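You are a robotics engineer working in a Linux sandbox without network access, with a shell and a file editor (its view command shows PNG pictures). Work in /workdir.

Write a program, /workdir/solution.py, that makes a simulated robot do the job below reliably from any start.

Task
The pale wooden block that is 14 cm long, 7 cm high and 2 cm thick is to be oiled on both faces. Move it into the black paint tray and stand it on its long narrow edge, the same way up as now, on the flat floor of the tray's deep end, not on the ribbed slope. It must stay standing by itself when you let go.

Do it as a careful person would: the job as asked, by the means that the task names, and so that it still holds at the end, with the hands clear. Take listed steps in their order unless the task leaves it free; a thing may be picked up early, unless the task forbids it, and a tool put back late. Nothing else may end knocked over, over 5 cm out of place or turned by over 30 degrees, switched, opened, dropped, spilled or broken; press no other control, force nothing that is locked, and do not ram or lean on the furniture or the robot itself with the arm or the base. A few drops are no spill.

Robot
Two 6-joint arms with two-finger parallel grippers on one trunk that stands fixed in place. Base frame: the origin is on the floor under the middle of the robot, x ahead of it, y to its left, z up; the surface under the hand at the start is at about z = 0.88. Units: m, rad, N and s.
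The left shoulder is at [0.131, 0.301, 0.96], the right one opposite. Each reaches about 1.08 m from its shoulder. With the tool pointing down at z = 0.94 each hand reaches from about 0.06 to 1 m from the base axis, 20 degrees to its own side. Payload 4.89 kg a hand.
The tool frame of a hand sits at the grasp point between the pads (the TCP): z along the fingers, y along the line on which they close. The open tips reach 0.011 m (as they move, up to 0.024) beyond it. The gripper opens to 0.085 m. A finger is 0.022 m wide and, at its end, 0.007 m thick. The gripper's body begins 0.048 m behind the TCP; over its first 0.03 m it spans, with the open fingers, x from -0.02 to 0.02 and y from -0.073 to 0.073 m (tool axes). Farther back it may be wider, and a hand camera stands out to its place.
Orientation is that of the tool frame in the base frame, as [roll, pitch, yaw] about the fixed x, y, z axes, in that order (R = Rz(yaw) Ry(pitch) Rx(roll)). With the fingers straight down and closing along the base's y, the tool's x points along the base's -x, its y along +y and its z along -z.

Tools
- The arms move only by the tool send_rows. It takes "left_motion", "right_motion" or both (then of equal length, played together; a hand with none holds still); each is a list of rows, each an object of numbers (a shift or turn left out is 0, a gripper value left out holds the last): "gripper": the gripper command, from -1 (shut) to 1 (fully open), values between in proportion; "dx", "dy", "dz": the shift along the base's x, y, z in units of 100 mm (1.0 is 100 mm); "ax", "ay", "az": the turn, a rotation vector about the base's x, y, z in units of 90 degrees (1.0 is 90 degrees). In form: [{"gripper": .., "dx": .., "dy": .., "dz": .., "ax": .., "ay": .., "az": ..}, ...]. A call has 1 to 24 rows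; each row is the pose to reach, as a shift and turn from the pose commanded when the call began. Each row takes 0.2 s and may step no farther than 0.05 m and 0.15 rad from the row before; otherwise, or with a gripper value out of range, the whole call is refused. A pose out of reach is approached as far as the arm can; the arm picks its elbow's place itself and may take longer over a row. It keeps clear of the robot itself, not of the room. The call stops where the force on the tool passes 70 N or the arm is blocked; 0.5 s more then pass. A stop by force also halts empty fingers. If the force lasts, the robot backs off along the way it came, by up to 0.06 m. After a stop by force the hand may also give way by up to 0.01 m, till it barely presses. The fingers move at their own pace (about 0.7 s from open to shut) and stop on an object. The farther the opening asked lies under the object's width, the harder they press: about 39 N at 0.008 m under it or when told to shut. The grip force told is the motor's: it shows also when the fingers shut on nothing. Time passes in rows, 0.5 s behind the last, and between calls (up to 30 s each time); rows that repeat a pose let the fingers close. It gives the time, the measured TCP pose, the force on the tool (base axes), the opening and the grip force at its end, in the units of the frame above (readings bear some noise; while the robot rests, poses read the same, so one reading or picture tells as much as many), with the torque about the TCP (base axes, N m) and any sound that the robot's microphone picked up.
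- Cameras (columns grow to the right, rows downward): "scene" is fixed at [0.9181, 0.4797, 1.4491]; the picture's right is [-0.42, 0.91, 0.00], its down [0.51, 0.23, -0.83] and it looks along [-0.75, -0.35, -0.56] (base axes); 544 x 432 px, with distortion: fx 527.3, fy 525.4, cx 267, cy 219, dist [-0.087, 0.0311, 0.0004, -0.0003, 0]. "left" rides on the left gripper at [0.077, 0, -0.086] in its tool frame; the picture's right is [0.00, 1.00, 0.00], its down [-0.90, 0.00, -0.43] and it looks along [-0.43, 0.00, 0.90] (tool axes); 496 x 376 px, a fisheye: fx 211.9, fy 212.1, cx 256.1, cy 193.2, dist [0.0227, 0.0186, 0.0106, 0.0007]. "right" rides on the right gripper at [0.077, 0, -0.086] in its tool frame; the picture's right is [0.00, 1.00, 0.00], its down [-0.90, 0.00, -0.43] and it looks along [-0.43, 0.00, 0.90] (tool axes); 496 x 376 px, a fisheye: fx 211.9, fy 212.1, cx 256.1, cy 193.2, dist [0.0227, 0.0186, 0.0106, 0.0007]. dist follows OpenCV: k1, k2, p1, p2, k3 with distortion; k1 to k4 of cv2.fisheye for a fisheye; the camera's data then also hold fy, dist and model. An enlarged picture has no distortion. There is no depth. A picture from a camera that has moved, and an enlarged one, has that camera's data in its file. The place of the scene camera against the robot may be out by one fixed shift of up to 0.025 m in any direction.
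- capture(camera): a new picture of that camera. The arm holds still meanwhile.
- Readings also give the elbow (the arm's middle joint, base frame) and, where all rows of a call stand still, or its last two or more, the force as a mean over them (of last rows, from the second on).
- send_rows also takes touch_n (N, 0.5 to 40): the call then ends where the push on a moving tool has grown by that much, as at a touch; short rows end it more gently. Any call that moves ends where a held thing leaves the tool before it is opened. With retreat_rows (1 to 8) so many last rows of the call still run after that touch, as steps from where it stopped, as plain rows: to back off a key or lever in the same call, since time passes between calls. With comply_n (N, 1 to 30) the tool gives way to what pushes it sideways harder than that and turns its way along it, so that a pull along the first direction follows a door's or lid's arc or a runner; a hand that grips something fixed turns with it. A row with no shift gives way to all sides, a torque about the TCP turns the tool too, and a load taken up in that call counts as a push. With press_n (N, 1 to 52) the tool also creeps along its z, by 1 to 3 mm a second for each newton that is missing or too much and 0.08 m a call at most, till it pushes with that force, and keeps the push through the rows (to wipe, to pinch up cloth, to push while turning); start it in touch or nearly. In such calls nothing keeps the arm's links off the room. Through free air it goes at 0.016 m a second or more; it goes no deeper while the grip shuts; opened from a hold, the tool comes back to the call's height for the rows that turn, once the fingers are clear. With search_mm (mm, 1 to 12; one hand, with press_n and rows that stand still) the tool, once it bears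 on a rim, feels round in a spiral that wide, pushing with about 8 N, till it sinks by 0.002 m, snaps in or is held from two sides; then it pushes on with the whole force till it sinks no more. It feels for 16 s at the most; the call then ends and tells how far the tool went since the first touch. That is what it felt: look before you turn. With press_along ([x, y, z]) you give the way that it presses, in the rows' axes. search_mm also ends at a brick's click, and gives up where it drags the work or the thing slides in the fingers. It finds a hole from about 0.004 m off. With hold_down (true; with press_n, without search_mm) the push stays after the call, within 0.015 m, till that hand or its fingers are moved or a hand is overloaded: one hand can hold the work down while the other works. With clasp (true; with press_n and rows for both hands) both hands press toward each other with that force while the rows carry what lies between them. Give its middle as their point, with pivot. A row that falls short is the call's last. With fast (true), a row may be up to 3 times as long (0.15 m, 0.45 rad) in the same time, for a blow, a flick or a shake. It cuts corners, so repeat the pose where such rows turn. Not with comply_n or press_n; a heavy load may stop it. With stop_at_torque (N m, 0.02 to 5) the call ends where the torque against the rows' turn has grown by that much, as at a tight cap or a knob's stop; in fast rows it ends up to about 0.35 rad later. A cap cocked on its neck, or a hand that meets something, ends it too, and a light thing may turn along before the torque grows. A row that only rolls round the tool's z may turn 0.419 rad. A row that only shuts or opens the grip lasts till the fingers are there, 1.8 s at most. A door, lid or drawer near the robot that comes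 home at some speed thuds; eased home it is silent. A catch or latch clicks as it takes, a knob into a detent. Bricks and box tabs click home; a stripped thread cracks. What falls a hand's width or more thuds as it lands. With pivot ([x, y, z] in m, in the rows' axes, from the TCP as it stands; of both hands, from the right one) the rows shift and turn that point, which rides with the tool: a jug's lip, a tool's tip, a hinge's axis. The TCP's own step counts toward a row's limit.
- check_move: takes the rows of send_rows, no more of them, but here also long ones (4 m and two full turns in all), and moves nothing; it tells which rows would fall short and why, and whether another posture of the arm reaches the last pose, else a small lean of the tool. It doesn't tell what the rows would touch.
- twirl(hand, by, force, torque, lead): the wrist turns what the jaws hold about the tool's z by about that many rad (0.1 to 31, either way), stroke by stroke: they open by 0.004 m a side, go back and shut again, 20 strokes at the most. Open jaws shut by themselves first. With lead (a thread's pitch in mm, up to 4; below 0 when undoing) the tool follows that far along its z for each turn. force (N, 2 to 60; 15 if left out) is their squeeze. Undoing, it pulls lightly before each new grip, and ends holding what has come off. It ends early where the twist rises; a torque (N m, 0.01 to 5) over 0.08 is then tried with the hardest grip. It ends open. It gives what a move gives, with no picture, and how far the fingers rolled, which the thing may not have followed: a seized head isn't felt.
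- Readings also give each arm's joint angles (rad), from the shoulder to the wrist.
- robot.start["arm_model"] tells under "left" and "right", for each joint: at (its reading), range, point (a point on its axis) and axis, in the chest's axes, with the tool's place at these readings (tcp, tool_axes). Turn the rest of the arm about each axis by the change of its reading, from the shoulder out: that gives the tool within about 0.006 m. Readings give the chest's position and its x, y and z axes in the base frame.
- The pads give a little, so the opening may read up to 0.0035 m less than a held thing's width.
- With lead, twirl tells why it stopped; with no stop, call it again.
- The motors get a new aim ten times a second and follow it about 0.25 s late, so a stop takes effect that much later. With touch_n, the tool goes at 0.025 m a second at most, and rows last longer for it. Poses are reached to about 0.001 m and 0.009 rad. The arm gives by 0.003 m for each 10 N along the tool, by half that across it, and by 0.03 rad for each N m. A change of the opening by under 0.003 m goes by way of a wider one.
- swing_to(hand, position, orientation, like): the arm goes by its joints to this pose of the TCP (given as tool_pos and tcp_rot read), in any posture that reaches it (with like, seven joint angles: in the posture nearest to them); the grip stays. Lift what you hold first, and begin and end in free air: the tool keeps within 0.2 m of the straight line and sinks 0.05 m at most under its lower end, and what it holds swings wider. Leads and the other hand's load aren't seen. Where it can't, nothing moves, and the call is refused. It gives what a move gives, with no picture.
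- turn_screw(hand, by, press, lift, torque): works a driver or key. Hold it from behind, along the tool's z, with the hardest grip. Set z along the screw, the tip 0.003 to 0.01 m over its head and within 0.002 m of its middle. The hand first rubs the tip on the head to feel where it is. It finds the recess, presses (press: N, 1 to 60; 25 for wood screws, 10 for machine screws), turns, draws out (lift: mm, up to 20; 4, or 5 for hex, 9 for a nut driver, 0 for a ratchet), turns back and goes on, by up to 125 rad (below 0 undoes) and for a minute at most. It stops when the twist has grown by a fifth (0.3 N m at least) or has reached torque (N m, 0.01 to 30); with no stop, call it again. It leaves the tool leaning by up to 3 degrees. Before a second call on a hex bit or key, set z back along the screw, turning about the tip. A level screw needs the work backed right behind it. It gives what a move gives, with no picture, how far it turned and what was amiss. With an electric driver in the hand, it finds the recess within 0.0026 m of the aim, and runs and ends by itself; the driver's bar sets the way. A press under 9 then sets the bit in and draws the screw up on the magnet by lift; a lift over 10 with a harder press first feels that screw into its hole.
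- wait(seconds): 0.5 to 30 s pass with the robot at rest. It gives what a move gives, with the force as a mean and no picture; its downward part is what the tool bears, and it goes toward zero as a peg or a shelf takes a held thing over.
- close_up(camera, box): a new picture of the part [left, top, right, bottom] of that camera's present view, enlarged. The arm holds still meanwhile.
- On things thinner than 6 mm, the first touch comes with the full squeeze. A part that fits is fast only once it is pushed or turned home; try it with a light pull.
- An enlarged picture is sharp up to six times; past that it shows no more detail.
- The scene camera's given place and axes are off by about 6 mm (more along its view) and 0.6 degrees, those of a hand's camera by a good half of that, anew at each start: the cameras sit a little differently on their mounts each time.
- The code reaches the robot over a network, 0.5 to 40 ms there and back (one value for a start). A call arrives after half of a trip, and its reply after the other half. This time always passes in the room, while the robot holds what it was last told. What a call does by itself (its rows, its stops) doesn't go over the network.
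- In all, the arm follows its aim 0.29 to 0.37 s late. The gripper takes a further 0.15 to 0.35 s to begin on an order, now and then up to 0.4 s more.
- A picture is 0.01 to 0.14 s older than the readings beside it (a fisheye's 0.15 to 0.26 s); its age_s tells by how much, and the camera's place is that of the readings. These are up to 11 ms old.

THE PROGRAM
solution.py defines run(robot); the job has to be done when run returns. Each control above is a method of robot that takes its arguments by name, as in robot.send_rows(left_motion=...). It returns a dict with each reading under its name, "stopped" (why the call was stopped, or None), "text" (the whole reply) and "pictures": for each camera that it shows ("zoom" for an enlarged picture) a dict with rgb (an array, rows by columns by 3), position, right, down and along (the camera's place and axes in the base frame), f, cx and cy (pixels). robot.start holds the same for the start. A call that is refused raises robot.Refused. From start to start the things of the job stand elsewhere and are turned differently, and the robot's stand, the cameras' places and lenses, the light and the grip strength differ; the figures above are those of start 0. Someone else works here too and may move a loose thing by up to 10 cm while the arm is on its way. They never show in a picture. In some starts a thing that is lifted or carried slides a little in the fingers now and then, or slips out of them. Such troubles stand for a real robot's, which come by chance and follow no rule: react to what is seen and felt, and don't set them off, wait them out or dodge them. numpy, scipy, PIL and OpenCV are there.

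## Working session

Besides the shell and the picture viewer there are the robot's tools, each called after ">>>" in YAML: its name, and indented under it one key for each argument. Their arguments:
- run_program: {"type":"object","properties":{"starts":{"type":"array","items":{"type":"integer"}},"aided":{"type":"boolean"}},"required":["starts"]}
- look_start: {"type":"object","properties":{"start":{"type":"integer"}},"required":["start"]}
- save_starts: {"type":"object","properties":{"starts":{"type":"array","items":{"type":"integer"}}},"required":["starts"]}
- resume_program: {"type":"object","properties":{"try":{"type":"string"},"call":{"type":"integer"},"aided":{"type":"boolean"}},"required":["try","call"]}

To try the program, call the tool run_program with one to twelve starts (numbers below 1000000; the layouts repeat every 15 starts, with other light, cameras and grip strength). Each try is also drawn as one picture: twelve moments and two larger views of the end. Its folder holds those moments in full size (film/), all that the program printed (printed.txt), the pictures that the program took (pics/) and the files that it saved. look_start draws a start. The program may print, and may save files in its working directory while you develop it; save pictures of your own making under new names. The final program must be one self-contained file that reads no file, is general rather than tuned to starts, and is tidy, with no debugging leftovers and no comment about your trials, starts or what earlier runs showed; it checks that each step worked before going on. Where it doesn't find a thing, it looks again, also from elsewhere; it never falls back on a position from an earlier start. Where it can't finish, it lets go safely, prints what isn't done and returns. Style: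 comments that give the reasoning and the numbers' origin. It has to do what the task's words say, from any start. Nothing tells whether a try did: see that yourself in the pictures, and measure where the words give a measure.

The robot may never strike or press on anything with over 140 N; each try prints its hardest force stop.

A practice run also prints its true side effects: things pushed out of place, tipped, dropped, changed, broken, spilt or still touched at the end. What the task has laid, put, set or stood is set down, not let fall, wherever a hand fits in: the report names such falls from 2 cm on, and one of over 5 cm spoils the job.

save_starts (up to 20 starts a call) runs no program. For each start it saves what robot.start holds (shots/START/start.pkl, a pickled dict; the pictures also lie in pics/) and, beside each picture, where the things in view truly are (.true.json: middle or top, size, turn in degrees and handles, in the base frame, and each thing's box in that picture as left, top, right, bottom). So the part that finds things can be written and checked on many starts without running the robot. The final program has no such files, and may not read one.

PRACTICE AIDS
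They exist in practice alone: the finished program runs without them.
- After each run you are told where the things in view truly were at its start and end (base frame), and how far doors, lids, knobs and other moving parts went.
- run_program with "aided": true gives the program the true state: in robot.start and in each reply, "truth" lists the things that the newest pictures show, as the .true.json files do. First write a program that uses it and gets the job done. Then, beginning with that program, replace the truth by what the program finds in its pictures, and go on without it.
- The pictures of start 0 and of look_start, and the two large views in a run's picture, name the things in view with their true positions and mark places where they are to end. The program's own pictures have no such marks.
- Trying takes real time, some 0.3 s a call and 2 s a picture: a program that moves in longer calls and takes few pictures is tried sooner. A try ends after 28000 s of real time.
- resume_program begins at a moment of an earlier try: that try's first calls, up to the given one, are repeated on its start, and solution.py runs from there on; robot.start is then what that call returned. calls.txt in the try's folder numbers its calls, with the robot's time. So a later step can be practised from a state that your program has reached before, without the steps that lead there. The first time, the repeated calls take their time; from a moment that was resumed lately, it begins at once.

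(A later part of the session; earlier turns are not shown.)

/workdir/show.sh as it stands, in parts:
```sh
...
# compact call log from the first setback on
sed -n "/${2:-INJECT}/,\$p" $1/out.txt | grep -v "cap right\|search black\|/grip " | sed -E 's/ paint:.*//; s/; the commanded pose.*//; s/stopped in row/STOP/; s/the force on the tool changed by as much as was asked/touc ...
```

>>> run_program:
  starts: [183,189,190,191,192,194,195,197]
  aided: true

```text
start 183: the program ran to its end; ended at 257 s after 111 calls; force stops 0; side effects: none; picture: runs/018_start183/film.png
truly, at the start (base frame, m): maple offcut middle [0.544, 0.23, 0.915], turned -35.0 degrees; paint tray top [0.684, -0.08, 0.884], turned -176.0 degrees; paint tray middle [0.579, -0.087, 0.912], turned -176.0 degrees; ear defenders middle [0.47, 0.65, 0.921], turned 90.0 degrees; maple end panel middle [0.77, 0.32, 0.889], turned 88.0 degrees; hanging cleat middle [0.71, -0.5, 0.889], turned 87.0 degrees; panel with scribe moulding middle [0.77, 0.62, 0.893], turned -179.0 degrees; dowel 3 middle [0.877, -0.4, 0.93], slid to 0.0 (shut -0.001, open 0.015)
truly, at the end (base frame, m): maple offcut middle [0.681, -0.086, 0.919], turned -87.0 degrees; paint tray top [0.684, -0.08, 0.884], turned -176.0 degrees; paint tray middle [0.579, -0.087, 0.912], turned -176.0 degrees; corner glue block middle [0.95, -0.066, 0.895], turned 95.0 degrees; maple end panel middle [0.77, 0.32, 0.889], turned 88.0 degrees; brad nailer safety tip middle [1.018, 0.102, 1.084], slid to -0.0 (shut 0.0, open 0.006); cedar shim middle [0.95, 0.2, 0.884], turned 94.0 degrees; hanging cleat middle [0.71, -0.5, 0.889], turned 87.0 degrees; ear defenders middle [0.47, 0.65, 0.921], turned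 90.0 degrees; battery charger cord middle [1.103, -0.171, 0.931]; dowelled rail middle [0.88, -0.48, 0.899], turned 92.0 degrees
truly, parts that move: dowel 3 slides from -1 (shut) to 15 (open) mm: 0 at the start, 0 to 0 on the way, 0 at the end; drawer bottom screw 4 slides from -1 (shut) to 19 (open) mm: 0 at the start, 0 to 0 on the way, 0 at the end; dowel 2 slides from -1 (shut) to 15 (open) mm: 0 at the start, 0 to 0 on the way, 0 at the end; dowel 1 slides from -1 (shut) to 15 (open) mm: 0 at the start, 0 to 0 on the way, 0 at the end; brad nailer safety tip slides from 0 (shut) to 6 (open) mm: -0 at the start, -0 to -0 on the way, -0 at the end
Setback: laid over on purpose.
FLIPPED guess
Setback: the block slipped out of the fingers.
Setback: the fingers met something on the way down.
Done: the block stands on the floor of the tray's deep end.
TRUTH maple:[0.681, -0.086, 0.919],-87.0,t0 paint:[0.579, -0.087, 0.912],-176.0,t0

start 189: the program ran to its end; ended at 82 s after 59 calls; force stops 0; side effects: none; picture: runs/018_start189/film.png
truly, at the start (base frame, m): maple offcut middle [0.379, 0.221, 0.915], turned 43.0 degrees; paint tray top [0.394, -0.158, 0.884], turned 3.0 degrees; maple end panel middle [0.72, 0.32, 0.889], turned 88.0 degrees; paint tray middle [0.499, -0.153, 0.913], turned 3.0 degrees; panel with scribe moulding middle [0.72, 0.62, 0.893], turned -179.0 degrees; ear defenders middle [0.42, 0.65, 0.921], turned 90.0 degrees; cedar shim middle [0.9, 0.2, 0.884], turned 94.0 degrees
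truly, at the end (base frame, m): maple offcut middle [0.398, -0.159, 0.919], turned 93.0 degrees; paint tray top [0.394, -0.158, 0.884], turned 3.0 degrees; paint tray middle [0.499, -0.153, 0.912], turned 3.0 degrees; drawer bottom screw 4 middle [0.61, -0.797, 0.975], slid to 0.0 (shut -0.001, open 0.019); hanging cleat middle [0.66, -0.5, 0.889], turned 87.0 degrees; spring clamp middle [0.431, -0.82, 0.892], turned 160.0 degrees; dowel 1 middle [0.833, -0.56, 0.93], slid to 0.0 (shut -0.001, open 0.015); dowel 2 middle [0.83, -0.48, 0.93], slid to 0.0 (shut -0.001, open 0.015)
truly, parts that move: drawer bottom screw 4 slides from -1 (shut) to 19 (open) mm: 0 at the start, 0 to 0 on the way, 0 at the end; dowel 1 slides from -1 (shut) to 15 (open) mm: 0 at the start, 0 to 0 on the way, 0 at the end; dowel 2 slides from -1 (shut) to 15 (open) mm: 0 at the start, 0 to 0 on the way, 0 at the end
Setback: laid over on purpose.
Done: the block stands on the floor of the tray's deep end.
TRUTH maple:[0.398, -0.159, 0.919],93.0,t0 paint:[0.499, -0.153, 0.912],3.0,t0

start 190: the program ran to its end; ended at 81 s after 59 calls; force stops 0; side effects: none; picture: runs/018_start190/film.png
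truly, at the start (base frame, m): maple offcut middle [0.547, 0.128, 0.915], turned 137.0 degrees; paint tray top [0.457, -0.253, 0.884], turned 89.0 degrees; hanging cleat middle [0.71, -0.55, 0.889], turned 87.0 degrees; dowel 3 middle [0.877, -0.45, 0.93], slid to 0.0 (shut -0.001, open 0.015); corner glue block middle [0.835, -0.17, 0.895], turned 95.0 degrees; dowel 2 middle [0.88, -0.53, 0.93], slid to 0.0 (shut -0.001, open 0.015); paint tray middle [0.458, -0.148, 0.913], turned 89.0 degrees; maple end panel middle [0.77, 0.27, 0.889], turned 88.0 degrees; dowelled rail middle [0.88, -0.53, 0.899], turned 92.0 degrees; dowel 1 middle [0.883, -0.61, 0.93], slid to 0.0 (shut -0.001, open 0.015)
truly, at the end (base frame, m): maple offcut middle [0.458, -0.252, 0.919], turned 179.0 degrees; paint tray middle [0.458, -0.148, 0.912], turned 89.0 degrees; spring clamp middle [0.481, -0.87, 0.892], turned 160.0 degrees; corner glue block middle [0.835, -0.17, 0.895], turned 95.0 degrees; hanging cleat middle [0.71, -0.55, 0.889], turned 87.0 degrees
truly, parts that move: dowel 3 slides from -1 (shut) to 15 (open) mm: 0 at the start, 0 to 0 on the way, 0 at the end; dowel 2 slides from -1 (shut) to 15 (open) mm: 0 at the start, 0 to 0 on the way, 0 at the end; dowel 1 slides from -1 (shut) to 15 (open) mm: 0 at the start, 0 to 0 on the way, 0 at the end; drawer bottom screw 4 slides from -1 (shut) to 19 (open) mm: 0 at the start, 0 to 0 on the way, 0 at the end
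Setback: laid over on purpose.
Done: the block stands on the floor of the tray's deep end.
TRUTH maple:[0.458, -0.252, 0.919],179.0,t0 paint:[0.458, -0.148, 0.912],89.0,t0

start 191: the program ran to its end; ended at 79 s after 58 calls; force stops 0; side effects: none; picture: runs/018_start191/film.png
truly, at the start (base frame, m): maple offcut middle [0.51, 0.221, 0.915], turned 148.0 degrees; paint tray top [0.53, 0.055, 0.884], turned -93.0 degrees; paint tray middle [0.525, -0.05, 0.912], turned -93.0 degrees; maple end panel middle [0.72, 0.32, 0.889], turned 88.0 degrees; ear defenders middle [0.42, 0.65, 0.921], turned 90.0 degrees; panel with scribe moulding middle [0.72, 0.62, 0.893], turned -179.0 degrees; corner glue block middle [0.843, -0.12, 0.895], turned 95.0 degrees
truly, at the end (base frame, m): maple offcut middle [0.528, 0.052, 0.919], turned 177.0 degrees; paint tray top [0.53, 0.055, 0.884], turned -93.0 degrees; paint tray middle [0.525, -0.05, 0.912], turned -93.0 degrees; hanging cleat middle [0.66, -0.5, 0.889], turned 87.0 degrees; maple end panel middle [0.72, 0.32, 0.889], turned 88.0 degrees; corner glue block middle [0.843, -0.12, 0.895], turned 95.0 degrees; drawer bottom screw 4 middle [0.61, -0.797, 0.975], slid to 0.0 (shut -0.001, open 0.019); dowel 2 middle [0.83, -0.48, 0.93], slid to 0.0 (shut -0.001, open 0.015); dowel 3 middle [0.827, -0.4, 0.93], slid to 0.0 (shut -0.001, open 0.015); dowel 1 middle [0.833, -0.56, 0.93], slid to 0.0 (shut -0.001, open 0.015); cedar shim middle [0.9, 0.2, 0.884], turned 94.0 degrees; dowelled rail middle [0.83, -0.48, 0.899], turned 92.0 degrees
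truly, parts that move: brad nailer safety tip slides from 0 (shut) to 6 (open) mm: -0 at the start, -0 to -0 on the way, -0 at the end; dowel 2 slides from -1 (shut) to 15 (open) mm: 0 at the start, 0 to 0 on the way, 0 at the end; drawer bottom screw 4 slides from -1 (shut) to 19 (open) mm: 0 at the start, 0 to 0 on the way, 0 at the end; dowel 3 slides from -1 (shut) to 15 (open) mm: 0 at the start, 0 to 0 on the way, 0 at the end; dowel 1 slides from -1 (shut) to 15 (open) mm: 0 at the start, 0 to 0 on the way, 0 at the end
Setback: laid over on purpose.
Done: the block stands on the floor of the tray's deep end.
TRUTH maple:[0.528, 0.052, 0.919],177.0,t0 paint:[0.525, -0.05, 0.912],-93.0,t0

start 192: the program ran to its end; ended at 206 s after 95 calls; force stops 0; side effects: none; picture: runs/018_start192/film.png
truly, at the start (base frame, m): maple offcut middle [0.516, 0.419, 0.915], turned 46.0 degrees; paint tray top [0.604, -0.104, 0.884], turned -7.0 degrees; paint tray middle [0.709, -0.117, 0.912], turned -7.0 degrees; ear defenders middle [0.47, 0.7, 0.921], turned 90.0 degrees; maple end panel middle [0.77, 0.37, 0.889], turned 88.0 degrees; corner glue block middle [0.95, -0.103, 0.895], turned 95.0 degrees
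truly, at the end (base frame, m): maple offcut middle [0.61, -0.106, 0.919], turned -97.0 degrees; paint tray top [0.604, -0.104, 0.884], turned -7.0 degrees; paint tray middle [0.709, -0.117, 0.912], turned -7.0 degrees; maple end panel middle [0.77, 0.37, 0.889], turned 88.0 degrees; dowel 3 middle [0.877, -0.35, 0.93], slid to 0.0 (shut -0.001, open 0.015); hanging cleat middle [0.71, -0.45, 0.889], turned 87.0 degrees; corner glue block middle [0.95, -0.103, 0.895], turned 95.0 degrees; dowel 2 middle [0.88, -0.43, 0.93], slid to 0.0 (shut -0.001, open 0.015); dowelled rail middle [0.88, -0.43, 0.899], turned 92.0 degrees
truly, parts that move: dowel 3 slides from -1 (shut) to 15 (open) mm: 0 at the start, 0 to 0 on the way, 0 at the end; dowel 2 slides from -1 (shut) to 15 (open) mm: 0 at the start, 0 to 0 on the way, 0 at the end; drawer bottom screw 4 slides from -1 (shut) to 19 (open) mm: 0 at the start, 0 to 0 on the way, 0 at the end; dowel 1 slides from -1 (shut) to 15 (open) mm: 0 at the start, 0 to 0 on the way, 0 at the end; brad nailer safety tip slides from 0 (shut) to 6 (open) mm: -0 at the start, -0 to -0 on the way, -0 at the end
Setback: laid over on purpose.
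FLIPPED guess
Setback: the block slipped out of the fingers.
Done: the block stands on the floor of the tray's deep end.
TRUTH maple:[0.61, -0.106, 0.919],-97.0,t0 paint:[0.709, -0.117, 0.912],-7.0,t0

start 194: the program ran to its end; ended at 193 s after 129 calls; force stops 0; side effects: paint tray was pushed out of place; picture: runs/018_start194/film.png
truly, at the start (base frame, m): maple offcut middle [0.337, 0.386, 0.915], turned -34.0 degrees; paint tray top [0.565, -0.141, 0.884], turned 161.0 degrees; paint tray middle [0.465, -0.107, 0.912], turned 161.0 degrees; panel with scribe moulding middle [0.67, 0.62, 0.893], turned -179.0 degrees; ear defenders middle [0.37, 0.65, 0.921], turned 90.0 degrees; maple end panel middle [0.67, 0.32, 0.889], turned 88.0 degrees; corner glue block middle [0.85, -0.062, 0.895], turned 95.0 degrees; brad nailer safety tip middle [0.918, 0.102, 1.084], slid to -0.0 (shut 0.0, open 0.006); cedar shim middle [0.85, 0.2, 0.884], turned 94.0 degrees; bench vise jaw middle [0.67, 0.908, 0.963], slid to 0.0 (shut 0.0, open 0.032); dowel 3 middle [0.777, -0.4, 0.93], slid to 0.0 (shut -0.001, open 0.015)
truly, at the end (base frame, m): maple offcut middle [0.499, -0.378, 0.919], turned -138.0 degrees; paint tray top [0.502, -0.38, 0.884], turned 132.0 degrees; paint tray middle [0.431, -0.302, 0.912], turned 132.0 degrees; hanging cleat middle [0.62, -0.508, 0.889], turned 84.0 degrees; dowel 3 middle [0.777, -0.4, 0.93], slid to 0.0 (shut -0.001, open 0.015); dowel 2 middle [0.78, -0.48, 0.93], slid to 0.0 (shut -0.001, open 0.015); dowelled rail middle [0.78, -0.48, 0.899], turned 92.0 degrees; dowel 1 middle [0.783, -0.56, 0.93], slid to 0.0 (shut -0.001, open 0.015); drawer bottom screw 4 middle [0.56, -0.797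, 0.975], slid to 0.0 (shut -0.001, open 0.019); maple end panel middle [0.67, 0.32, 0.889], turned 88.0 degrees
truly, parts that move: brad nailer safety tip slides from 0 (shut) to 6 (open) mm: -0 at the start, -0 to -0 on the way, -0 at the end; bench vise jaw slides from 0 (shut) to 32 (open) mm: 0 at the start, 0 to 0 on the way, 0 at the end; dowel 3 slides from -1 (shut) to 15 (open) mm: 0 at the start, 0 to 0 on the way, 0 at the end; drawer bottom screw 4 slides from -1 (shut) to 19 (open) mm: 0 at the start, 0 to 0 on the way, 0 at the end; dowel 1 slides from -1 (shut) to 15 (open) mm: 0 at the start, 0 to 0 on the way, 0 at the end; dowel 2 slides from -1 (shut) to 15 (open) mm: 0 at the start, 0 to 0 on the way, 0 at the end; drawer bottom screw 2 slides from -1 (shut) to 19 (open) mm: 0 at the start, 0 to 0 on the way, 0 at the end; drawer bottom screw 3 slides from -1 (shut) to 19 (open) mm: 0 at the start, 0 to 0 on the way, 0 at the end
Setback: laid over on purpose.
Setback: the block slipped out of the fingers.
Setback: the block slipped out of the fingers.
Setback: the tray isn't where it was.
Setback: the block slipped out of the fingers.
Done: the block stands on the floor of the tray's deep end.
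TRUTH maple:[0.499, -0.378, 0.919],-138.0,t0 paint:[0.431, -0.302, 0.912],132.0,t0

start 195: the program ran to its end; ended at 312 s after 151 calls; force stops 1, the hardest at 70 N; side effects: none; picture: runs/018_start195/film.png
truly, at the start (base frame, m): maple offcut middle [0.385, 0.424, 0.915], turned 165.0 degrees; paint tray top [0.439, 0.042, 0.884], turned -94.0 degrees; ear defenders middle [0.42, 0.65, 0.921], turned 90.0 degrees; paint tray middle [0.432, -0.063, 0.912], turned -94.0 degrees; panel with scribe moulding middle [0.72, 0.62, 0.893], turned -179.0 degrees; maple end panel middle [0.72, 0.32, 0.889], turned 88.0 degrees
truly, at the end (base frame, m): maple offcut middle [0.438, 0.04, 0.919], turned -4.0 degrees; paint tray top [0.439, 0.042, 0.884], turned -94.0 degrees; paint tray middle [0.432, -0.063, 0.912], turned -94.0 degrees; hanging cleat middle [0.66, -0.5, 0.889], turned 87.0 degrees; maple end panel middle [0.72, 0.32, 0.889], turned 88.0 degrees; drawer bottom screw 4 middle [0.61, -0.797, 0.975], slid to 0.0 (shut -0.001, open 0.019)
truly, parts that move: drawer bottom screw 4 slides from -1 (shut) to 19 (open) mm: 0 at the start, 0 to 0 on the way, 0 at the end; brad nailer safety tip slides from 0 (shut) to 6 (open) mm: -0 at the start, -0 to -0 on the way, -0 at the end; bench vise jaw slides from 0 (shut) to 32 (open) mm: 0 at the start, 0 to 0 on the way, 0 at the end
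Setback: laid over on purpose.
FLIPPED guess
Setback: the fingers didn't close on the block.
Setback: the block slipped out of the fingers.
Setback: the block was picked up the wrong way round.
Done: the block stands on the floor of the tray's deep end.
TRUTH maple:[0.438, 0.04, 0.919],-4.0,t0 paint:[0.432, -0.063, 0.912],-94.0,t0

start 197: the program ran to its end; ended at 181 s after 97 calls; force stops 0; side effects: none; picture: runs/018_start197/film.png
truly, at the start (base frame, m): maple offcut middle [0.404, 0.524, 0.915], turned -168.0 degrees; paint tray top [0.66, 0.022, 0.884], turned -101.0 degrees; ear defenders middle [0.42, 0.7, 0.921], turned 90.0 degrees; maple end panel middle [0.72, 0.37, 0.889], turned 88.0 degrees; panel with scribe moulding middle [0.72, 0.67, 0.893], turned -179.0 degrees; paint tray middle [0.64, -0.082, 0.912], turned -101.0 degrees
truly, at the end (base frame, m): maple offcut middle [0.658, 0.021, 0.919], turned -11.0 degrees; paint tray top [0.66, 0.022, 0.884], turned -101.0 degrees; paint tray middle [0.64, -0.082, 0.912], turned -101.0 degrees; maple end panel middle [0.72, 0.37, 0.889], turned 88.0 degrees; brad nailer safety tip middle [0.968, 0.152, 1.084], slid to -0.0 (shut 0.0, open 0.006); corner glue block middle [0.947, -0.07, 0.895], turned 95.0 degrees; cedar shim middle [0.9, 0.25, 0.884], turned 94.0 degrees; panel with scribe moulding middle [0.72, 0.67, 0.893], turned -179.0 degrees; ear defenders middle [0.42, 0.7, 0.921], turned 90.0 degrees; brad nailer trigger middle [1.035, 0.164, 1.034], slid to -0.0 (shut 0.0, open 0.008)
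truly, parts that move: brad nailer safety tip slides from 0 (shut) to 6 (open) mm: -0 at the start, -0 to -0 on the way, -0 at the end; dowel 3 slides from -1 (shut) to 15 (open) mm: 0 at the start, 0 to 0 on the way, 0 at the end; drawer bottom screw 4 slides from -1 (shut) to 19 (open) mm: 0 at the start, 0 to 0 on the way, 0 at the end; dowel 1 slides from -1 (shut) to 15 (open) mm: 0 at the start, 0 to 0 on the way, 0 at the end; dowel 2 slides from -1 (shut) to 15 (open) mm: 0 at the start, 0 to 0 on the way, 0 at the end; bench vise jaw slides from 0 (shut) to 32 (open) mm: 0 at the start, 0 to 0 on the way, 0 at the end; brad nailer trigger slides from 0 (shut) to 8 (open) mm: -0 at the start, -0 to -0 on the way, -0 at the end
Setback: laid over on purpose.
FLIPPED guess
Setback: the fingers met something on the way down.
Done: the block stands on the floor of the tray's deep end.
TRUTH maple:[0.658, 0.021, 0.919],-11.0,t0 paint:[0.64, -0.082, 0.912],-101.0,t0
```

```bash
cd /workdir && grep -v "tq \|grain 0\|/grip " runs/018_start194/out.txt | sed -n '/slipped/,/tray isn/p' | sed -E 's/; the commanded pose.*//; s/([0-9]\.[0-9]{3})[0-9]/\1/g; s/find_block\///; s/\/move//' | cut -c1-230 | tail -52
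```

```text
PRINT Setback: the block slipped out of the fingers.
91 138.4 clear_hands/withdraw l[0.470, 0.091, 1.140] F[-0.5, 0.3, 0.4] g0.02
93 142.8 find_tray/survey l[0.479, 0.329, 1.220] F[0.6, -0.5, 0.1] g0.085 r[0.519, -0.100, 1.220] F[0.6, -0.5, -0.6] g0.085
94   cap left maple:[0.495, 0.027, 0.915],-39.0,t0 paint:[0.43, -0.302, 0.912],132.0,t0
95   cap right maple:[0.495, 0.027, 0.915],-39.0,t0 paint:[0.43, -0.302, 0.912],132.0,t0
      search black [0.432, -0.305, 0.912] yaw -48.9 up [0.0, 0.0, 1.0] q 0.81 0.8s
96 146.2 find_tray/find_deep_end/travel l[0.451, 0.113, 1.199] F[-0.5, -0.7, 0.3] g0.085 r[0.474, -0.306, 1.199] F[0.0, -0.2, 0.1] g0.085
97   cap right maple:[0.495, 0.027, 0.915],-39.0,t0 paint:[0.43, -0.302, 0.912],132.0,t0
98   cap left maple:[0.495, 0.027, 0.915],-39.0,t0 paint:[0.43, -0.302, 0.912],132.0,t0
      search black [0.432, -0.308, 0.912] yaw -48.6 up [0.0, 0.0, 1.0] q 0.75 0.4s
      ribbing -1.67
99 150.1 inspect/travel l[0.550, 0.109, 1.161] F[0.3, -0.5, -0.2] g0.085 r[0.447, -0.727, 1.200] F[-0.8, 0.3, -0.1] g0.085
100   cap left maple:[0.495, 0.027, 0.915],-39.0,t0 paint:[0.43, -0.302, 0.912],132.0,t0
101 152.3 inspect/travel l[0.549, -0.029, 1.159] F[-0.2, -0.5, -0.4] g0.085 r[0.451, -0.729, 1.200] F[0.7, -0.1, 0.2] g0.085
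102   cap left maple:[0.495, 0.027, 0.915],-39.0,t0 paint:[0.431, -0.302, 0.912],132.0,t0
      search wood [0.496, 0.023, 0.912] yaw -38.0 up [0.0, 0.0, 1.0] q 1.0 0.2s
      grasp right [0.0, 0.0, 0.007] gap 0.085 w 0.019 room 0.031 block [0.496, 0.023, 0.915] yaw -38.0 up [0.0, 0.0, 1.0] local [0.206, -0.268, 0.002]
103 157.9 pick/close_in/travel l[0.451, 0.441, 1.200] F[-0.2, 1.0, 0.6] g0.085 r[0.497, 0.022, 1.055] F[0.2, -0.2, -0.6] g0.085
104   cap right maple:[0.495, 0.027, 0.915],-39.0,t0 paint:[0.431, -0.302, 0.912],132.0,t0
      search wood [0.495, 0.020, 0.914] yaw -39.4 up [0.0, 0.0, 1.0] q 1.0 0.1s
105 159.8 pick/close_in/travel l[0.450, 0.442, 1.199] F[-0.7, -0.4, 0.3] g0.085 r[0.493, 0.021, 0.984] F[-0.8, 0.2, 0.3] g0.085
106   cap right maple:[0.495, 0.027, 0.915],-39.0,t0 paint:[0.431, -0.302, 0.912],132.0,t0
      search wood [0.496, 0.019, 0.912] yaw -39.3 up [0.0, -0.0, 1.0] q 1.0 0.1s
108 162.3 pick r[0.496, 0.018, 0.984] F[0.4, 0.5, 0.3] g0.085
109 166.2 pick r[0.496, 0.020, 0.921] F[0.0, -0.2, -1.7] g0.085
111   cap right maple:[0.492, 0.024, 0.915],-39.0,t0 paint:[0.431, -0.302, 0.912],132.0,t0
      search wood [0.493, 0.017, 0.913] yaw -39.2 up [0.0, 0.0, 1.0] q 0.99 0.0s
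112 171.6 place/lift r[0.495, 0.018, 1.012] F[-0.9, -0.2, -1.0] g0.018
113   cap right maple:[0.491, 0.022, 0.987],-39.0,t0 paint:[0.431, -0.302, 0.912],132.0,t0
      held [0.000, -0.0, 0.024] up [0.018, 0.0, -1.0] block [0.495, 0.018, 0.987] yaw -39.3 up [-0.01, 0.01, 1.0]
114 173.3 place/lift r[0.495, 0.018, 1.030] F[-0.5, -0.1, -1.6] g0.018
115   cap right maple:[0.491, 0.022, 1.006],-39.0,t0 paint:[0.431, -0.302, 0.912],132.0,t0
      held [0.000, -0.0, 0.024] up [0.019, -0.0, -1.0] block [0.495, 0.019, 1.006] yaw -39.3 up [-0.01, 0.01, 1.0]
116 178.9 place/travel l[0.451, 0.155, 1.199] F[-0.1, -0.3, 0.0] g0.085 r[0.499, -0.330, 1.031] F[0.3, 1.2, -0.9] g0.018
117 180.6 place/travel l[0.449, 0.111, 1.198] F[0.1, 0.0, -0.7] g0.085 r[0.5, -0.386, 1.030] F[-0.1, -0.1, -1.0] g0.018
118   cap right maple:[0.505, -0.382, 1.006],-138.0,t1 paint:[0.431, -0.302, 0.912],132.0,t0
119   cap left maple:[0.505, -0.382, 1.006],-138.0,t1 paint:[0.431, -0.302, 0.912],132.0,t0
      held [0.002, 0.0, 0.024] up [0.001, 0.0, -1.0] block [0.501, -0.384, 1.005] yaw -138.3 up [-0.02, -0.02, 1.0]
      search black [0.428, -0.303, 0.912] yaw 131.8 up [0.0, 0.0, 1.0] q 0.64 0.2s
120 185.0 place r[0.493, -0.381, 0.961] F[0.1, 0.1, -1.1] g0.018
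121   cap right maple:[0.498, -0.377, 0.937],-138.0,t0 paint:[0.431, -0.302, 0.912],132.0,t0
122   cap left maple:[0.498, -0.377, 0.936],-138.0,t0 paint:[0.431, -0.302, 0.912],132.0,t0
      held [0.002, -0.0, 0.024] up [-0.0, 0.0, -1.0] block [0.495, -0.379, 0.936] yaw -138.3 up [-0.01, -0.0, 1.0]
      search black [0.429, -0.301, 0.912] yaw 132.3 up [0.0, 0.0, 1.0] q 0.65 0.3s
123 187.9 place/set_down r[0.494, -0.381, 0.943] F[0.2, -0.8, -0.2] g0.018 stopped in row 10 (right hand): the force on the tool changed by as much as was asked
124   cap right maple:[0.499, -0.378, 0.919],-138.0,t0 paint:[0.431, -0.302, 0.912],132.0,t0
      held [0.002, -0.0, 0.024] up [-0.002, 0.0, -1.0] block [0.496, -0.380, 0.919] yaw -138.3 up [-0.0, -0.0, 1.0]
126 191.8 place/set_down/withdraw r[0.495, -0.381, 1.064] F[0.7, 0.4, -0.2] g0.039
128   cap right maple:[0.499, -0.378, 0.919],-138.0,t0 paint:[0.431, -0.302, 0.912],132.0,t0
129   cap left maple:[0.499, -0.378, 0.919],-138.0,t0 paint:[0.431, -0.302, 0.912],132.0,t0
      search black [0.428, -0.303, 0.912] yaw 132.0 up [0.0, 0.0, 1.0] q 0.74 0.2s
PRINT Done: the block stands on the floor of the tray's deep end.
```

View /workdir/runs/018_start194/film.png

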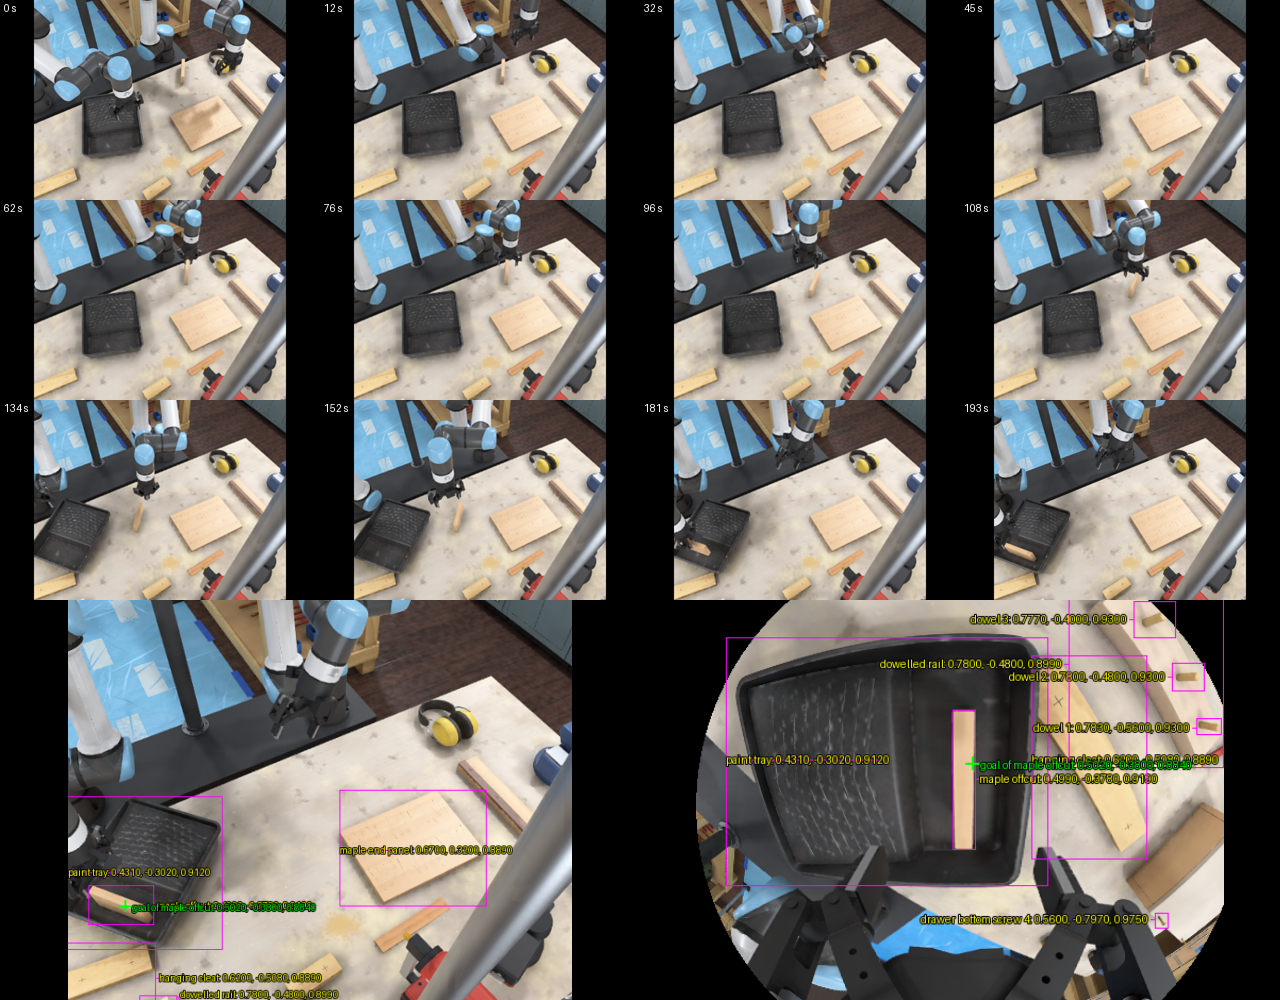

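```bash
cd /workdir && grep -v "tq \|grain 0" runs/018_start195/out.txt | sed -n '/FLIPPED/,/close on/p' | sed -E 's/ paint:.*//; s/; the commanded pose.*//; s/([0-9]\.[0-9]{3})[0-9]/\1/g; s/find_block\///; s/\/move//' | cut -c1-230; grep -n "70 N\|force" runs/018_start195/out.txt | cut -c1-250
```

```text
      FLIPPED guess
      grasp left [-0.04, -0.01, 0.0] gap 0.085 w 0.07 room 0.009 block [0.383, 0.413, 0.889] yaw -15.7 up [0.27, 0.96, 0.0] local [-0.472, -0.081, -0.023]
37 65.6 pick/close_in/travel l[0.357, 0.424, 1.058] F[0.7, -0.2, 0.0] g0.085 r[0.450, -0.481, 1.200] F[-0.1, -0.3, -0.4] g0.085
38 66.9 pick/close_in/travel l[0.345, 0.423, 1.055] F[0.6, -0.2, -0.1] g0.085 r[0.451, -0.482, 1.2] F[-0.9, 1.3, 0.1] g0.085
39   cap left maple:[0.38, 0.414, 0.889],164.0,t90
      search wood [0.376, 0.414, 0.888] yaw -15.6 up [0.27, 0.96, -0.0] q 1.0 0.1s
40 68.9 pick/close_in/travel l[0.337, 0.424, 0.984] F[0.1, -0.1, -0.4] g0.085 r[0.450, -0.482, 1.200] F[0.6, 0.4, -0.3] g0.085
41   cap left maple:[0.38, 0.414, 0.889],164.0,t90
      search wood [0.376, 0.414, 0.889] yaw -15.8 up [0.27, 0.96, -0.01] q 1.0 0.1s
42 70.0 pick/grip l[0.337, 0.424, 0.984] F[0.3, 2.0, 0.8] g0.085
43 71.6 pick l[0.337, 0.425, 0.985] F[0.2, -0.8, 0.0] g0.085
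44 76.7 pick l[0.336, 0.426, 0.890] F[0.5, 0.0, 0.5] g0.085 stopped in row 23 (left hand): the force on the tool changed by as much as was asked
45 78.2 pick l[0.337, 0.426, 0.897] F[0.8, -0.4, 0.5] g0.085
46 80.2 pick/take_hold/grip l[0.338, 0.426, 0.903] F[0.0, 0.4, 1.5] g0.0 stops so far: 1, the hardest at 70 N stopped in row 1 (left hand): the force on the tool passed its limit at 70 N (the readings are from after the 
47 81.2 pick/take_hold/grip l[0.338, 0.426, 0.903] F[0.4, 0.0, 0.5] g0.0 stops so far: 1, the hardest at 70 N
PRINT Setback: the fingers didn't close on the block.
68:44 76.7 pick/move l[0.3367, 0.4261, 0.8909] F[0.5, 0.0, 0.5] g0.0851 stopped in row 23 (left hand): the force on the tool changed by as much as was asked; the commanded pose now l
70:46 80.2 pick/take_hold/grip l[0.338, 0.4262, 0.9038] F[0.0, 0.4, 1.5] g0.0 stops so far: 1, the hardest at 70 N stopped in row 1 (left hand): the force on the tool passed its limit at 70 N (the readings are from after the 
71:47 81.2 pick/take_hold/grip l[0.338, 0.4262, 0.9038] F[0.4, 0.0, 0.5] g0.0 stops so far: 1, the hardest at 70 N
73:48 82.5 clear_hands/withdraw/grip l[0.338, 0.4262, 0.904] F[0.6, 0.0, 1.4] g0.0199 stops so far: 1, the hardest at 70 N
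74:49 85.2 clear_hands/withdraw/move l[0.3372, 0.4265, 1.0238] F[0.9, -0.3, -0.9] g0.0199 stops so far: 1, the hardest at 70 N
75:50 86.9 clear_hands/withdraw/grip l[0.3372, 0.4266, 1.0238] F[-0.7, -0.2, -1.1] g0.0853 stops so far: 1, the hardest at 70 N
76:51 92.4 find_block/inspect/travel/move l[0.4305, 0.4806, 1.1517] F[0.3, -0.9, -0.2] g0.0853 r[0.4499, -0.4835, 1.2005] F[-0.1, -0.3, 0.5] g0.0855 stops so far: 1, the hardest at 70 N
77:52 93.7 find_block/inspect/travel/move l[0.437, 0.4839, 1.1598] F[-0.6, -0.3, -0.4] g0.0853 r[0.4499, -0.4834, 1.2005] F[0.8, 0.7, -0.3] g0.0855 stops so far: 1, the hardest at 70 N
79:54 95.9 find_block/inspect/travel/move l[0.4356, 0.3439, 1.1609] F[0.0, -0.6, -0.3] g0.0853 r[0.4503, -0.4822, 1.1996] F[0.5, 0.2, 0.0] g0.0855 stops so far: 1, the hardest at 70 N
82:56 98.3 find_block/inspect/travel/move l[0.5271, 0.4167, 1.118] F[0.2, -0.3, -0.4] g0.0853 r[0.4489, -0.4817, 1.1997] F[-0.1, -0.1, -0.2] g0.0855 stops so far: 1, the hardest at 70 N
89:58 116.1 pick/close_in/travel/move l[0.4045, 0.3421, 1.0625] F[-0.2, -0.3, 0.5] g0.0853 r[0.4503, -0.4827, 1.2005] F[0.1, 0.4, -0.7] g0.0855 stops so far: 1, the hardest at 70 N
90:59 117.7 pick/close_in/travel/move l[0.3922, 0.3348, 1.057] F[0.1, 0.5, 0.7] g0.0853 r[0.451, -0.4822, 1.2005] F[-0.9, 0.0, 0.0] g0.0855 stops so far: 1, the hardest at 70 N
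94:61 119.5 pick/close_in/travel/move l[0.3829, 0.3349, 0.9846] F[-0.6, -0.2, -0.4] g0.0853 r[0.4493, -0.4829, 1.2] F[0.9, 0.6, 0.4] g0.0855 stops so far: 1, the hardest at 70 N
98:63 120.7 pick/grip l[0.3829, 0.335, 0.9847] F[0.1, -0.7, 0.5] g0.0853 stops so far: 1, the hardest at 70 N
99:64 122.2 pick/move l[0.385, 0.3382, 0.9848] F[-0.1, 0.0, -0.2] g0.0853 stops so far: 1, the hardest at 70 N
100:65 127.4 pick/move l[0.3841, 0.3363, 0.8908] F[0.3, 0.3, 0.4] g0.0853 stops so far: 1, the hardest at 70 N stopped in row 23 (left hand): the force on the tool changed by as much as was asked; the commanded pose now l
101:66 128.9 pick/move l[0.3853, 0.3366, 0.8965] F[0.8, 0.0, -1.3] g0.0853 stops so far: 1, the hardest at 70 N
102:67 130.9 pick/take_hold/grip l[0.3853, 0.3365, 0.8967] F[1.4, 0.6, 0.8] g0.07 stops so far: 1, the hardest at 70 N
105:69 133.7 hand_over/lift/move l[0.3842, 0.3364, 0.9863] F[0.6, -0.4, -0.2] g0.0002 stops so far: 1, the hardest at 70 N stopped in row 9 (left hand): the held thing left the tool; the commanded pose is now the measured one
107:70 135.2 clear_hands/withdraw/grip l[0.3842, 0.3364, 0.9863] F[-0.4, 0.4, -0.8] g0.0198 stops so far: 1, the hardest at 70 N
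108:71 137.7 clear_hands/withdraw/move l[0.3841, 0.3371, 1.1058] F[0.0, -0.1, -0.4] g0.0198 stops so far: 1, the hardest at 70 N
109:72 139.4 clear_hands/withdraw/grip l[0.3841, 0.3371, 1.1058] F[-0.7, 0.0, 0.2] g0.0853 stops so far: 1, the hardest at 70 N
110:73 144.9 find_block/inspect/travel/move l[0.4731, 0.3901, 1.1551] F[-0.4, 0.2, 0.2] g0.0853 r[0.4494, -0.4829, 1.2] F[-0.7, -0.7, 0.3] g0.0855 stops so far: 1, the hardest at 70 N
111:74 146.4 find_block/inspect/travel/move l[0.4829, 0.396, 1.1601] F[0.5, -0.6, 0.1] g0.0853 r[0.4505, -0.4831, 1.1997] F[0.1, 0.5, 0.4] g0.0855 stops so far: 1, the hardest at 70 N
113:76 148.6 find_block/inspect/travel/move l[0.4829, 0.2563, 1.1613] F[0.1, 0.0, -0.2] g0.0853 r[0.4494, -0.482, 1.2011] F[0.1, 0.4, -0.1] g0.0855 stops so far: 1, the hardest at 70 N
116:78 151.0 find_block/inspect/travel/move l[0.5725, 0.3281, 1.1189] F[-0.3, -1.1, 0.8] g0.0853 r[0.4496, -0.4823, 1.199] F[0.7, 1.0, -0.3] g0.0855 stops so far: 1, the hardest at 70 N
123:80 167.9 pick/close_in/travel/move l[0.4053, 0.3374, 1.0616] F[-0.4, 0.0, 0.2] g0.0853 r[0.45, -0.4829, 1.2001] F[-0.2, 0.3, 1.4] g0.0855 stops so far: 1, the hardest at 70 N
124:81 169.4 pick/close_in/travel/move l[0.3867, 0.3381, 1.0544] F[-0.8, -0.3, 0.3] g0.0853 r[0.4501, -0.4829, 1.2] F[0.2, -0.2, 0.1] g0.0855 stops so far: 1, the hardest at 70 N
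128:83 171.4 pick/close_in/travel/move l[0.3774, 0.3392, 0.9856] F[0.7, 0.1, -0.2] g0.0853 r[0.4502, -0.4829, 1.2001] F[0.6, -0.3, 0.0] g0.0855 stops so far: 1, the hardest at 70 N
132:85 172.6 pick/grip l[0.3774, 0.3392, 0.9856] F[0.7, -1.1, -0.3] g0.0853 stops so far: 1, the hardest at 70 N
133:86 174.1 pick/move l[0.3779, 0.3402, 0.9856] F[0.3, -0.3, 0.4] g0.0853 stops so far: 1, the hardest at 70 N
134:87 179.2 pick/move l[0.378, 0.34, 0.891] F[-0.5, -0.2, 0.5] g0.0853 stops so far: 1, the hardest at 70 N stopped in row 23 (left hand): the force on the tool changed by as much as was asked; the commanded pose now l
135:88 180.7 pick/move l[0.3783, 0.3391, 0.8962] F[0.1, 0.7, 0.6] g0.0853 stops so far: 1, the hardest at 70 N
136:89 182.9 pick/take_hold/grip l[0.3784, 0.3392, 0.8965] F[0.3, -0.1, 0.2] g0.0698 stops so far: 1, the hardest at 70 N
139:91 185.5 hand_over/lift/move l[0.3785, 0.3397, 0.9861] F[0.1, -0.6, -0.3] g0.0698 stops so far: 1, the hardest at 70 N
143:93 191.1 hand_over/travel/move l[0.4807, 0.3294, 1.0294] F[-0.8, -0.5, -1.7] g0.0698 r[0.4508, -0.4822, 1.2] F[0.4, 0.4, -0.1] g0.0855 stops so far: 1, the hardest at 70 N
144:94 193.8 hand_over/travel/move l[0.5197, 0.3246, 1.0462] F[1.1, 0.1, -1.3] g0.0698 r[0.4505, -0.4817, 1.2] F[1.1, 1.3, 0.0] g0.0855 stops so far: 1, the hardest at 70 N
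145:95 195.3 hand_over/grip r[0.4506, -0.4817, 1.2] F[0.4, -0.6, 0.2] g0.0454 stops so far: 1, the hardest at 70 N
146:96 200.3 hand_over/move r[0.5192, 0.1785, 1.0112] F[-0.1, 0.2, -0.5] g0.0454 stops so far: 1, the hardest at 70 N
150:98 201.7 clear_hands/withdraw/grip r[0.5193, 0.1784, 1.0112] F[0.4, -0.2, -0.2] g0.0654 stops so far: 1, the hardest at 70 N
151:99 204.2 clear_hands/withdraw/move r[0.5186, 0.0688, 1.0587] F[-0.6, 0.2, -0.1] g0.0654 stops so far: 1, the hardest at 70 N
152:100 205.7 clear_hands/withdraw/grip r[0.5187, 0.0689, 1.0586] F[0.5, -0.8, 0.3] g0.0849 stops so far: 1, the hardest at 70 N
153:101 210.6 park/move l[0.4797, 0.3008, 1.0456] F[0.4, -0.6, -1.5] g0.0698 r[0.4502, -0.1493, 1.2005] F[-0.3, -0.1, 0.4] g0.0849 stops so far: 1, the hardest at 70 N
154:102 216.3 park/move l[0.4799, 0.2997, 0.9365] F[1.4, -0.3, -1.3] g0.0698 stops so far: 1, the hardest at 70 N
155:103 219.0 park/move l[0.4807, 0.2995, 0.8969] F[0.7, -0.7, -1.1] g0.0698 stops so far: 1, the hardest at 70 N stopped in row 11 (left hand): the force on the tool changed by as much as was asked; the commanded pose now l
156:104 220.3 park/withdraw/grip l[0.4806, 0.2996, 0.897] F[-0.2, -0.2, 0.0] g0.0853 stops so far: 1, the hardest at 70 N
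157:105 223.1 park/withdraw/move l[0.4802, 0.2996, 1.017] F[-0.1, 0.0, 0.2] g0.0853 stops so far: 1, the hardest at 70 N
158:106 224.0 park/withdraw/grip l[0.4803, 0.2996, 1.0168] F[-0.1, 0.4, -0.7] g0.0853 stops so far: 1, the hardest at 70 N
159:107 227.1 find_block/inspect/travel/move l[0.5007, 0.3703, 1.1601] F[-0.1, -0.1, -0.4] g0.0853 r[0.4508, -0.4805, 1.1998] F[-1.6, -0.4, 0.0] g0.0849 stops so far: 1, the hardest at 70 N
161:109 229.3 find_block/inspect/travel/move l[0.502, 0.2282, 1.1593] F[-0.8, 0.2, 0.1] g0.0853 r[0.4495, -0.4846, 1.201] F[0.0, 0.2, -0.5] g0.0849 stops so far: 1, the hardest at 70 N
164:111 231.8 find_block/inspect/travel/move l[0.5892, 0.3012, 1.1203] F[0.1, -0.6, 0.3] g0.0853 r[0.4493, -0.4827, 1.1993] F[-0.1, 0.7, 0.8] g0.0849 stops so far: 1, the hardest at 70 N
171:113 249.6 pick/close_in/travel/move l[0.4503, 0.7183, 1.2004] F[-0.5, 0.2, 0.1] g0.0853 r[0.4021, 0.3002, 1.0555] F[0.1, 0.0, 0.3] g0.0849 stops so far: 1, the hardest at 70 N
175:115 251.6 pick/close_in/travel/move l[0.4494, 0.72, 1.2002] F[-1.1, 0.4, -0.1] g0.0853 r[0.4018, 0.2991, 0.9861] F[-0.7, -0.2, 0.1] g0.0849 stops so far: 1, the hardest at 70 N
179:117 252.8 pick/grip r[0.4019, 0.299, 0.9861] F[0.0, -0.1, -0.7] g0.0849 stops so far: 1, the hardest at 70 N
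180:118 254.3 pick/move r[0.4004, 0.2996, 0.9841] F[-0.1, 1.2, 0.7] g0.0849 stops so far: 1, the hardest at 70 N
181:119 259.5 pick/move r[0.4009, 0.2997, 0.8907] F[-0.6, 0.6, 1.1] g0.0849 stops so far: 1, the hardest at 70 N stopped in row 23 (right hand): the force on the tool changed by as much as was asked; the commanded pose now 
182:120 261.0 pick/move r[0.4003, 0.2993, 0.8968] F[0.6, 0.2, 0.3] g0.0849 stops so far: 1, the hardest at 70 N
183:121 263.2 pick/take_hold/grip r[0.4003, 0.2994, 0.897] F[-0.4, -0.4, 0.3] g0.07 stops so far: 1, the hardest at 70 N
186:123 265.9 hand_over/lift/move r[0.4007, 0.3001, 0.9852] F[0.0, -0.6, -0.8] g0.07 stops so far: 1, the hardest at 70 N
190:125 268.7 hand_over/travel/move l[0.4495, 0.7146, 1.2] F[0.0, -0.3, -0.5] g0.0853 r[0.4381, 0.2935, 1.0462] F[-0.9, -0.2, -0.6] g0.07 stops so far: 1, the hardest at 70 N
191:126 270.2 hand_over/grip l[0.4495, 0.7146, 1.2] F[-0.4, -0.1, 0.0] g0.0453 stops so far: 1, the hardest at 70 N
192:127 273.3 hand_over/move l[0.5211, 0.4394, 1.0098] F[-0.5, -0.6, 1.4] g0.0453 stops so far: 1, the hardest at 70 N
195:129 275.5 hand_over/move l[0.5027, 0.3756, 1.1157] F[-0.2, -1.2, 0.0] g0.0453 stops so far: 1, the hardest at 70 N
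199:131 277.3 hand_over/move l[0.5011, 0.3457, 1.0897] F[-0.1, -0.2, -0.2] g0.0453 stops so far: 1, the hardest at 70 N
200:132 281.2 hand_over/move l[0.5001, 0.3029, 1.0447] F[-0.5, -0.1, -0.8] g0.0453 stops so far: 1, the hardest at 70 N
201:133 283.4 hand_over/take_hold/grip l[0.5002, 0.3029, 1.0447] F[0.4, -0.9, -0.6] g0.0188 stops so far: 1, the hardest at 70 N
202:134 284.7 hand_over/withdraw/grip r[0.4382, 0.2936, 1.0461] F[-0.5, 0.6, -0.6] g0.0851 stops so far: 1, the hardest at 70 N
203:135 287.2 hand_over/withdraw/move r[0.4383, 0.2087, 1.1308] F[-0.4, -1.2, 0.7] g0.0851 stops so far: 1, the hardest at 70 N
204:136 288.1 hand_over/withdraw/grip r[0.4382, 0.2088, 1.1309] F[0.3, 0.3, 0.3] g0.0851 stops so far: 1, the hardest at 70 N
207:138 293.7 place/travel/move l[0.4809, 0.1682, 1.028] F[0.4, -0.1, -0.2] g0.0188 r[0.445, -0.1442, 1.1676] F[-0.4, 0.2, -0.1] g0.0851 stops so far: 1, the hardest at 70 N
208:139 299.0 place/travel/move l[0.4621, 0.0384, 1.0115] F[0.0, 1.0, -0.1] g0.0188 r[0.4502, -0.4822, 1.2014] F[0.5, 0.5, 0.2] g0.0851 stops so far: 1, the hardest at 70 N
214:142 303.6 place/move l[0.464, 0.0379, 0.9449] F[0.1, -0.3, -0.6] g0.0188 stops so far: 1, the hardest at 70 N
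220:145 306.6 place/set_down/move l[0.4644, 0.0378, 0.9268] F[1.1, 0.3, -0.3] g0.0188 stops so far: 1, the hardest at 70 N stopped in row 11 (left hand): the force on the tool changed by as much as was asked; the commanded pose now l
224:147 308.0 place/set_down/withdraw/grip l[0.4635, 0.0382, 0.9267] F[0.3, -0.3, 0.7] g0.0394 stops so far: 1, the hardest at 70 N
225:148 310.7 place/set_down/withdraw/move l[0.4714, 0.0373, 1.0474] F[-0.8, -0.4, -0.1] g0.0394 stops so far: 1, the hardest at 70 N
226:149 312.2 place/set_down/withdraw/grip l[0.4715, 0.0372, 1.0472] F[-0.7, 0.3, 0.3] g0.0855 stops so far: 1, the hardest at 70 N
```

```bash
cd /workdir && grep -v "tq \|grain 0\|/grip " runs/018_start194/out.txt | sed -n '/^7[0-9] /,/^91 /p' | sed -E 's/; the commanded pose.*//; s/([0-9]\.[0-9]{3})[0-9]/\1/g; s/find_block\///; s/\/move//; s/ r\[.*g0.08[0-9]*//' | cut -c1-200 | head -40; grep " tq" runs/018_start194/out.txt | uniq -c | tr -s ' ' | tr '\n' ';'; ls runs/018_start194/pics | tail -32 | grep png | tr '\n' ' '
```

```text
70 101.5 inspect/travel l[0.459, 0.212, 1.159] F[0.2, 0.2, -0.2] g0.085
71   cap left maple:[0.399, 0.291, 0.915],-49.0,t0 paint:[0.465, -0.107, 0.912],161.0,t0
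      search wood [0.400, 0.288, 0.908] yaw -48.6 up [0.0, 0.0, 1.0] q 1.0 0.2s
      grasp left [0.0, 0.0, 0.007] gap 0.085 w 0.019 room 0.031 block [0.400, 0.288, 0.915] yaw -48.6 up [0.0, 0.0, 1.0] local [0.196, -0.356, 0.002]
72 104.7 pick/close_in/travel l[0.401, 0.288, 1.055] F[0.6, -0.6, 0.3] g0.085
73   cap left maple:[0.399, 0.291, 0.915],-49.0,t0 paint:[0.465, -0.107, 0.912],161.0,t0
      search wood [0.4, 0.289, 0.913] yaw -48.9 up [0.0, -0.0, 1.0] q 1.0 0.1s
74 106.6 pick/close_in/travel l[0.400, 0.287, 0.984] F[-0.4, -0.5, 0.5] g0.085
75   cap left maple:[0.399, 0.291, 0.915],-49.0,t0 paint:[0.465, -0.107, 0.912],161.0,t0
      search wood [0.401, 0.288, 0.912] yaw -48.7 up [0.01, -0.01, 1.0] q 1.0 0.1s
77 109.3 pick l[0.402, 0.289, 0.985] F[0.7, -0.1, -0.3] g0.085
78 113.2 pick l[0.401, 0.289, 0.921] F[-0.1, -0.5, 1.1] g0.085
80   cap left maple:[0.399, 0.291, 0.915],-49.0,t0 paint:[0.465, -0.107, 0.912],161.0,t0
      search wood [0.401, 0.288, 0.915] yaw -48.7 up [-0.0, -0.0, 1.0] q 1.0 0.0s
81 118.1 place/lift l[0.401, 0.288, 1.011] F[-0.3, -0.2, -1.3] g0.019
82   cap left maple:[0.401, 0.29, 0.962],-49.0,t1 paint:[0.465, -0.107, 0.912],161.0,t0
      held [-0.000, 0.0, 0.006] up [0.0, -0.0, -1.0] block [0.401, 0.288, 1.005] yaw -48.7 up [-0.0, -0.0, 1.0]
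83 124.6 place/travel l[0.527, -0.048, 1.011] F[0.5, 0.4, -1.3] g0.019
84 126.8 place/travel l[0.564, -0.145, 1.010] F[2.3, 0.9, -1.1] g0.019
85   cap left maple:[0.566, -0.145, 0.961],-109.0,t1 paint:[0.429, -0.301, 0.913],132.0,t0
86   cap right maple:[0.566, -0.145, 0.961],-109.0,t1 paint:[0.429, -0.301, 0.913],132.0,t0
      held [-0.000, 0.0, 0.006] up [0.0, -0.0, -1.0] block [0.564, -0.146, 1.004] yaw -109.5 up [0.0, 0.0, 1.0]
      search black [0.351, -0.212, 0.912] yaw 127.6 up [0.0, 0.0, 1.0] q 0.28 0.1s
PRINT Setback: the tray isn't where it was.
87 129.2 park/lift l[0.564, -0.145, 1.021] F[-0.2, -0.2, -1.5] g0.019
88   cap left maple:[0.565, -0.144, 0.972],-110.0,t1 paint:[0.43, -0.302, 0.912],132.0,t0
      held [-0.000, 0.0, 0.006] up [0.0, -0.0, -1.0] block [0.564, -0.145, 1.015] yaw -109.6 up [0.0, 0.01, 1.0]
89 134.4 park l[0.469, 0.091, 1.020] F[-0.7, -0.7, -0.1] g0.0 stopped in row 20 (left hand): the held thing left the tool
PRINT Setback: the block slipped out of the fingers.
91 138.4 clear_hands/withdraw l[0.470, 0.091, 1.140] F[-0.5, 0.3, 0.4] g0.02
 2 tq 0.97; 1 tq 1.0; 1 tq 0.91; 4 tq 1.0; 1 tq 0.74; 1 tq 0.91; 8 tq 1.0; 1 tq 0.91; 8 tq 1.0; 1 tq 0.9; 2 tq 1.0; 1 tq 0.91; 1 tq 1.0; 3 tq 0.99; 2 tq 0.91; 4 tq 1.0; 3 tq 0.99; 1 tq 1.0; 1 tq 0.91; 4 tq 1.0; 3 tq 0.99; 1 tq 1.0; 1 tq 0.91; 2 tq 1.0; 1 tq 0.91; 1 tq 1.0; 3 tq 0.99; 2 tq 0.92; 4 tq 1.0; 3 tq 0.99; 1 tq 1.0; 1 tq 0.92; 4 tq 1.0; 3 tq 0.99; 1 tq 1.0; 1 tq 0.92; 6 tq 1.0;118_right.png 119_left.png 121_left.png 124_left.png 126_right.png 128_right.png 134_right.png 137_right.png 139_right.png 143_right.png 144_left.png 146_right.png 147_left.png 149_right.png 154_right.png 155_left.png 
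```

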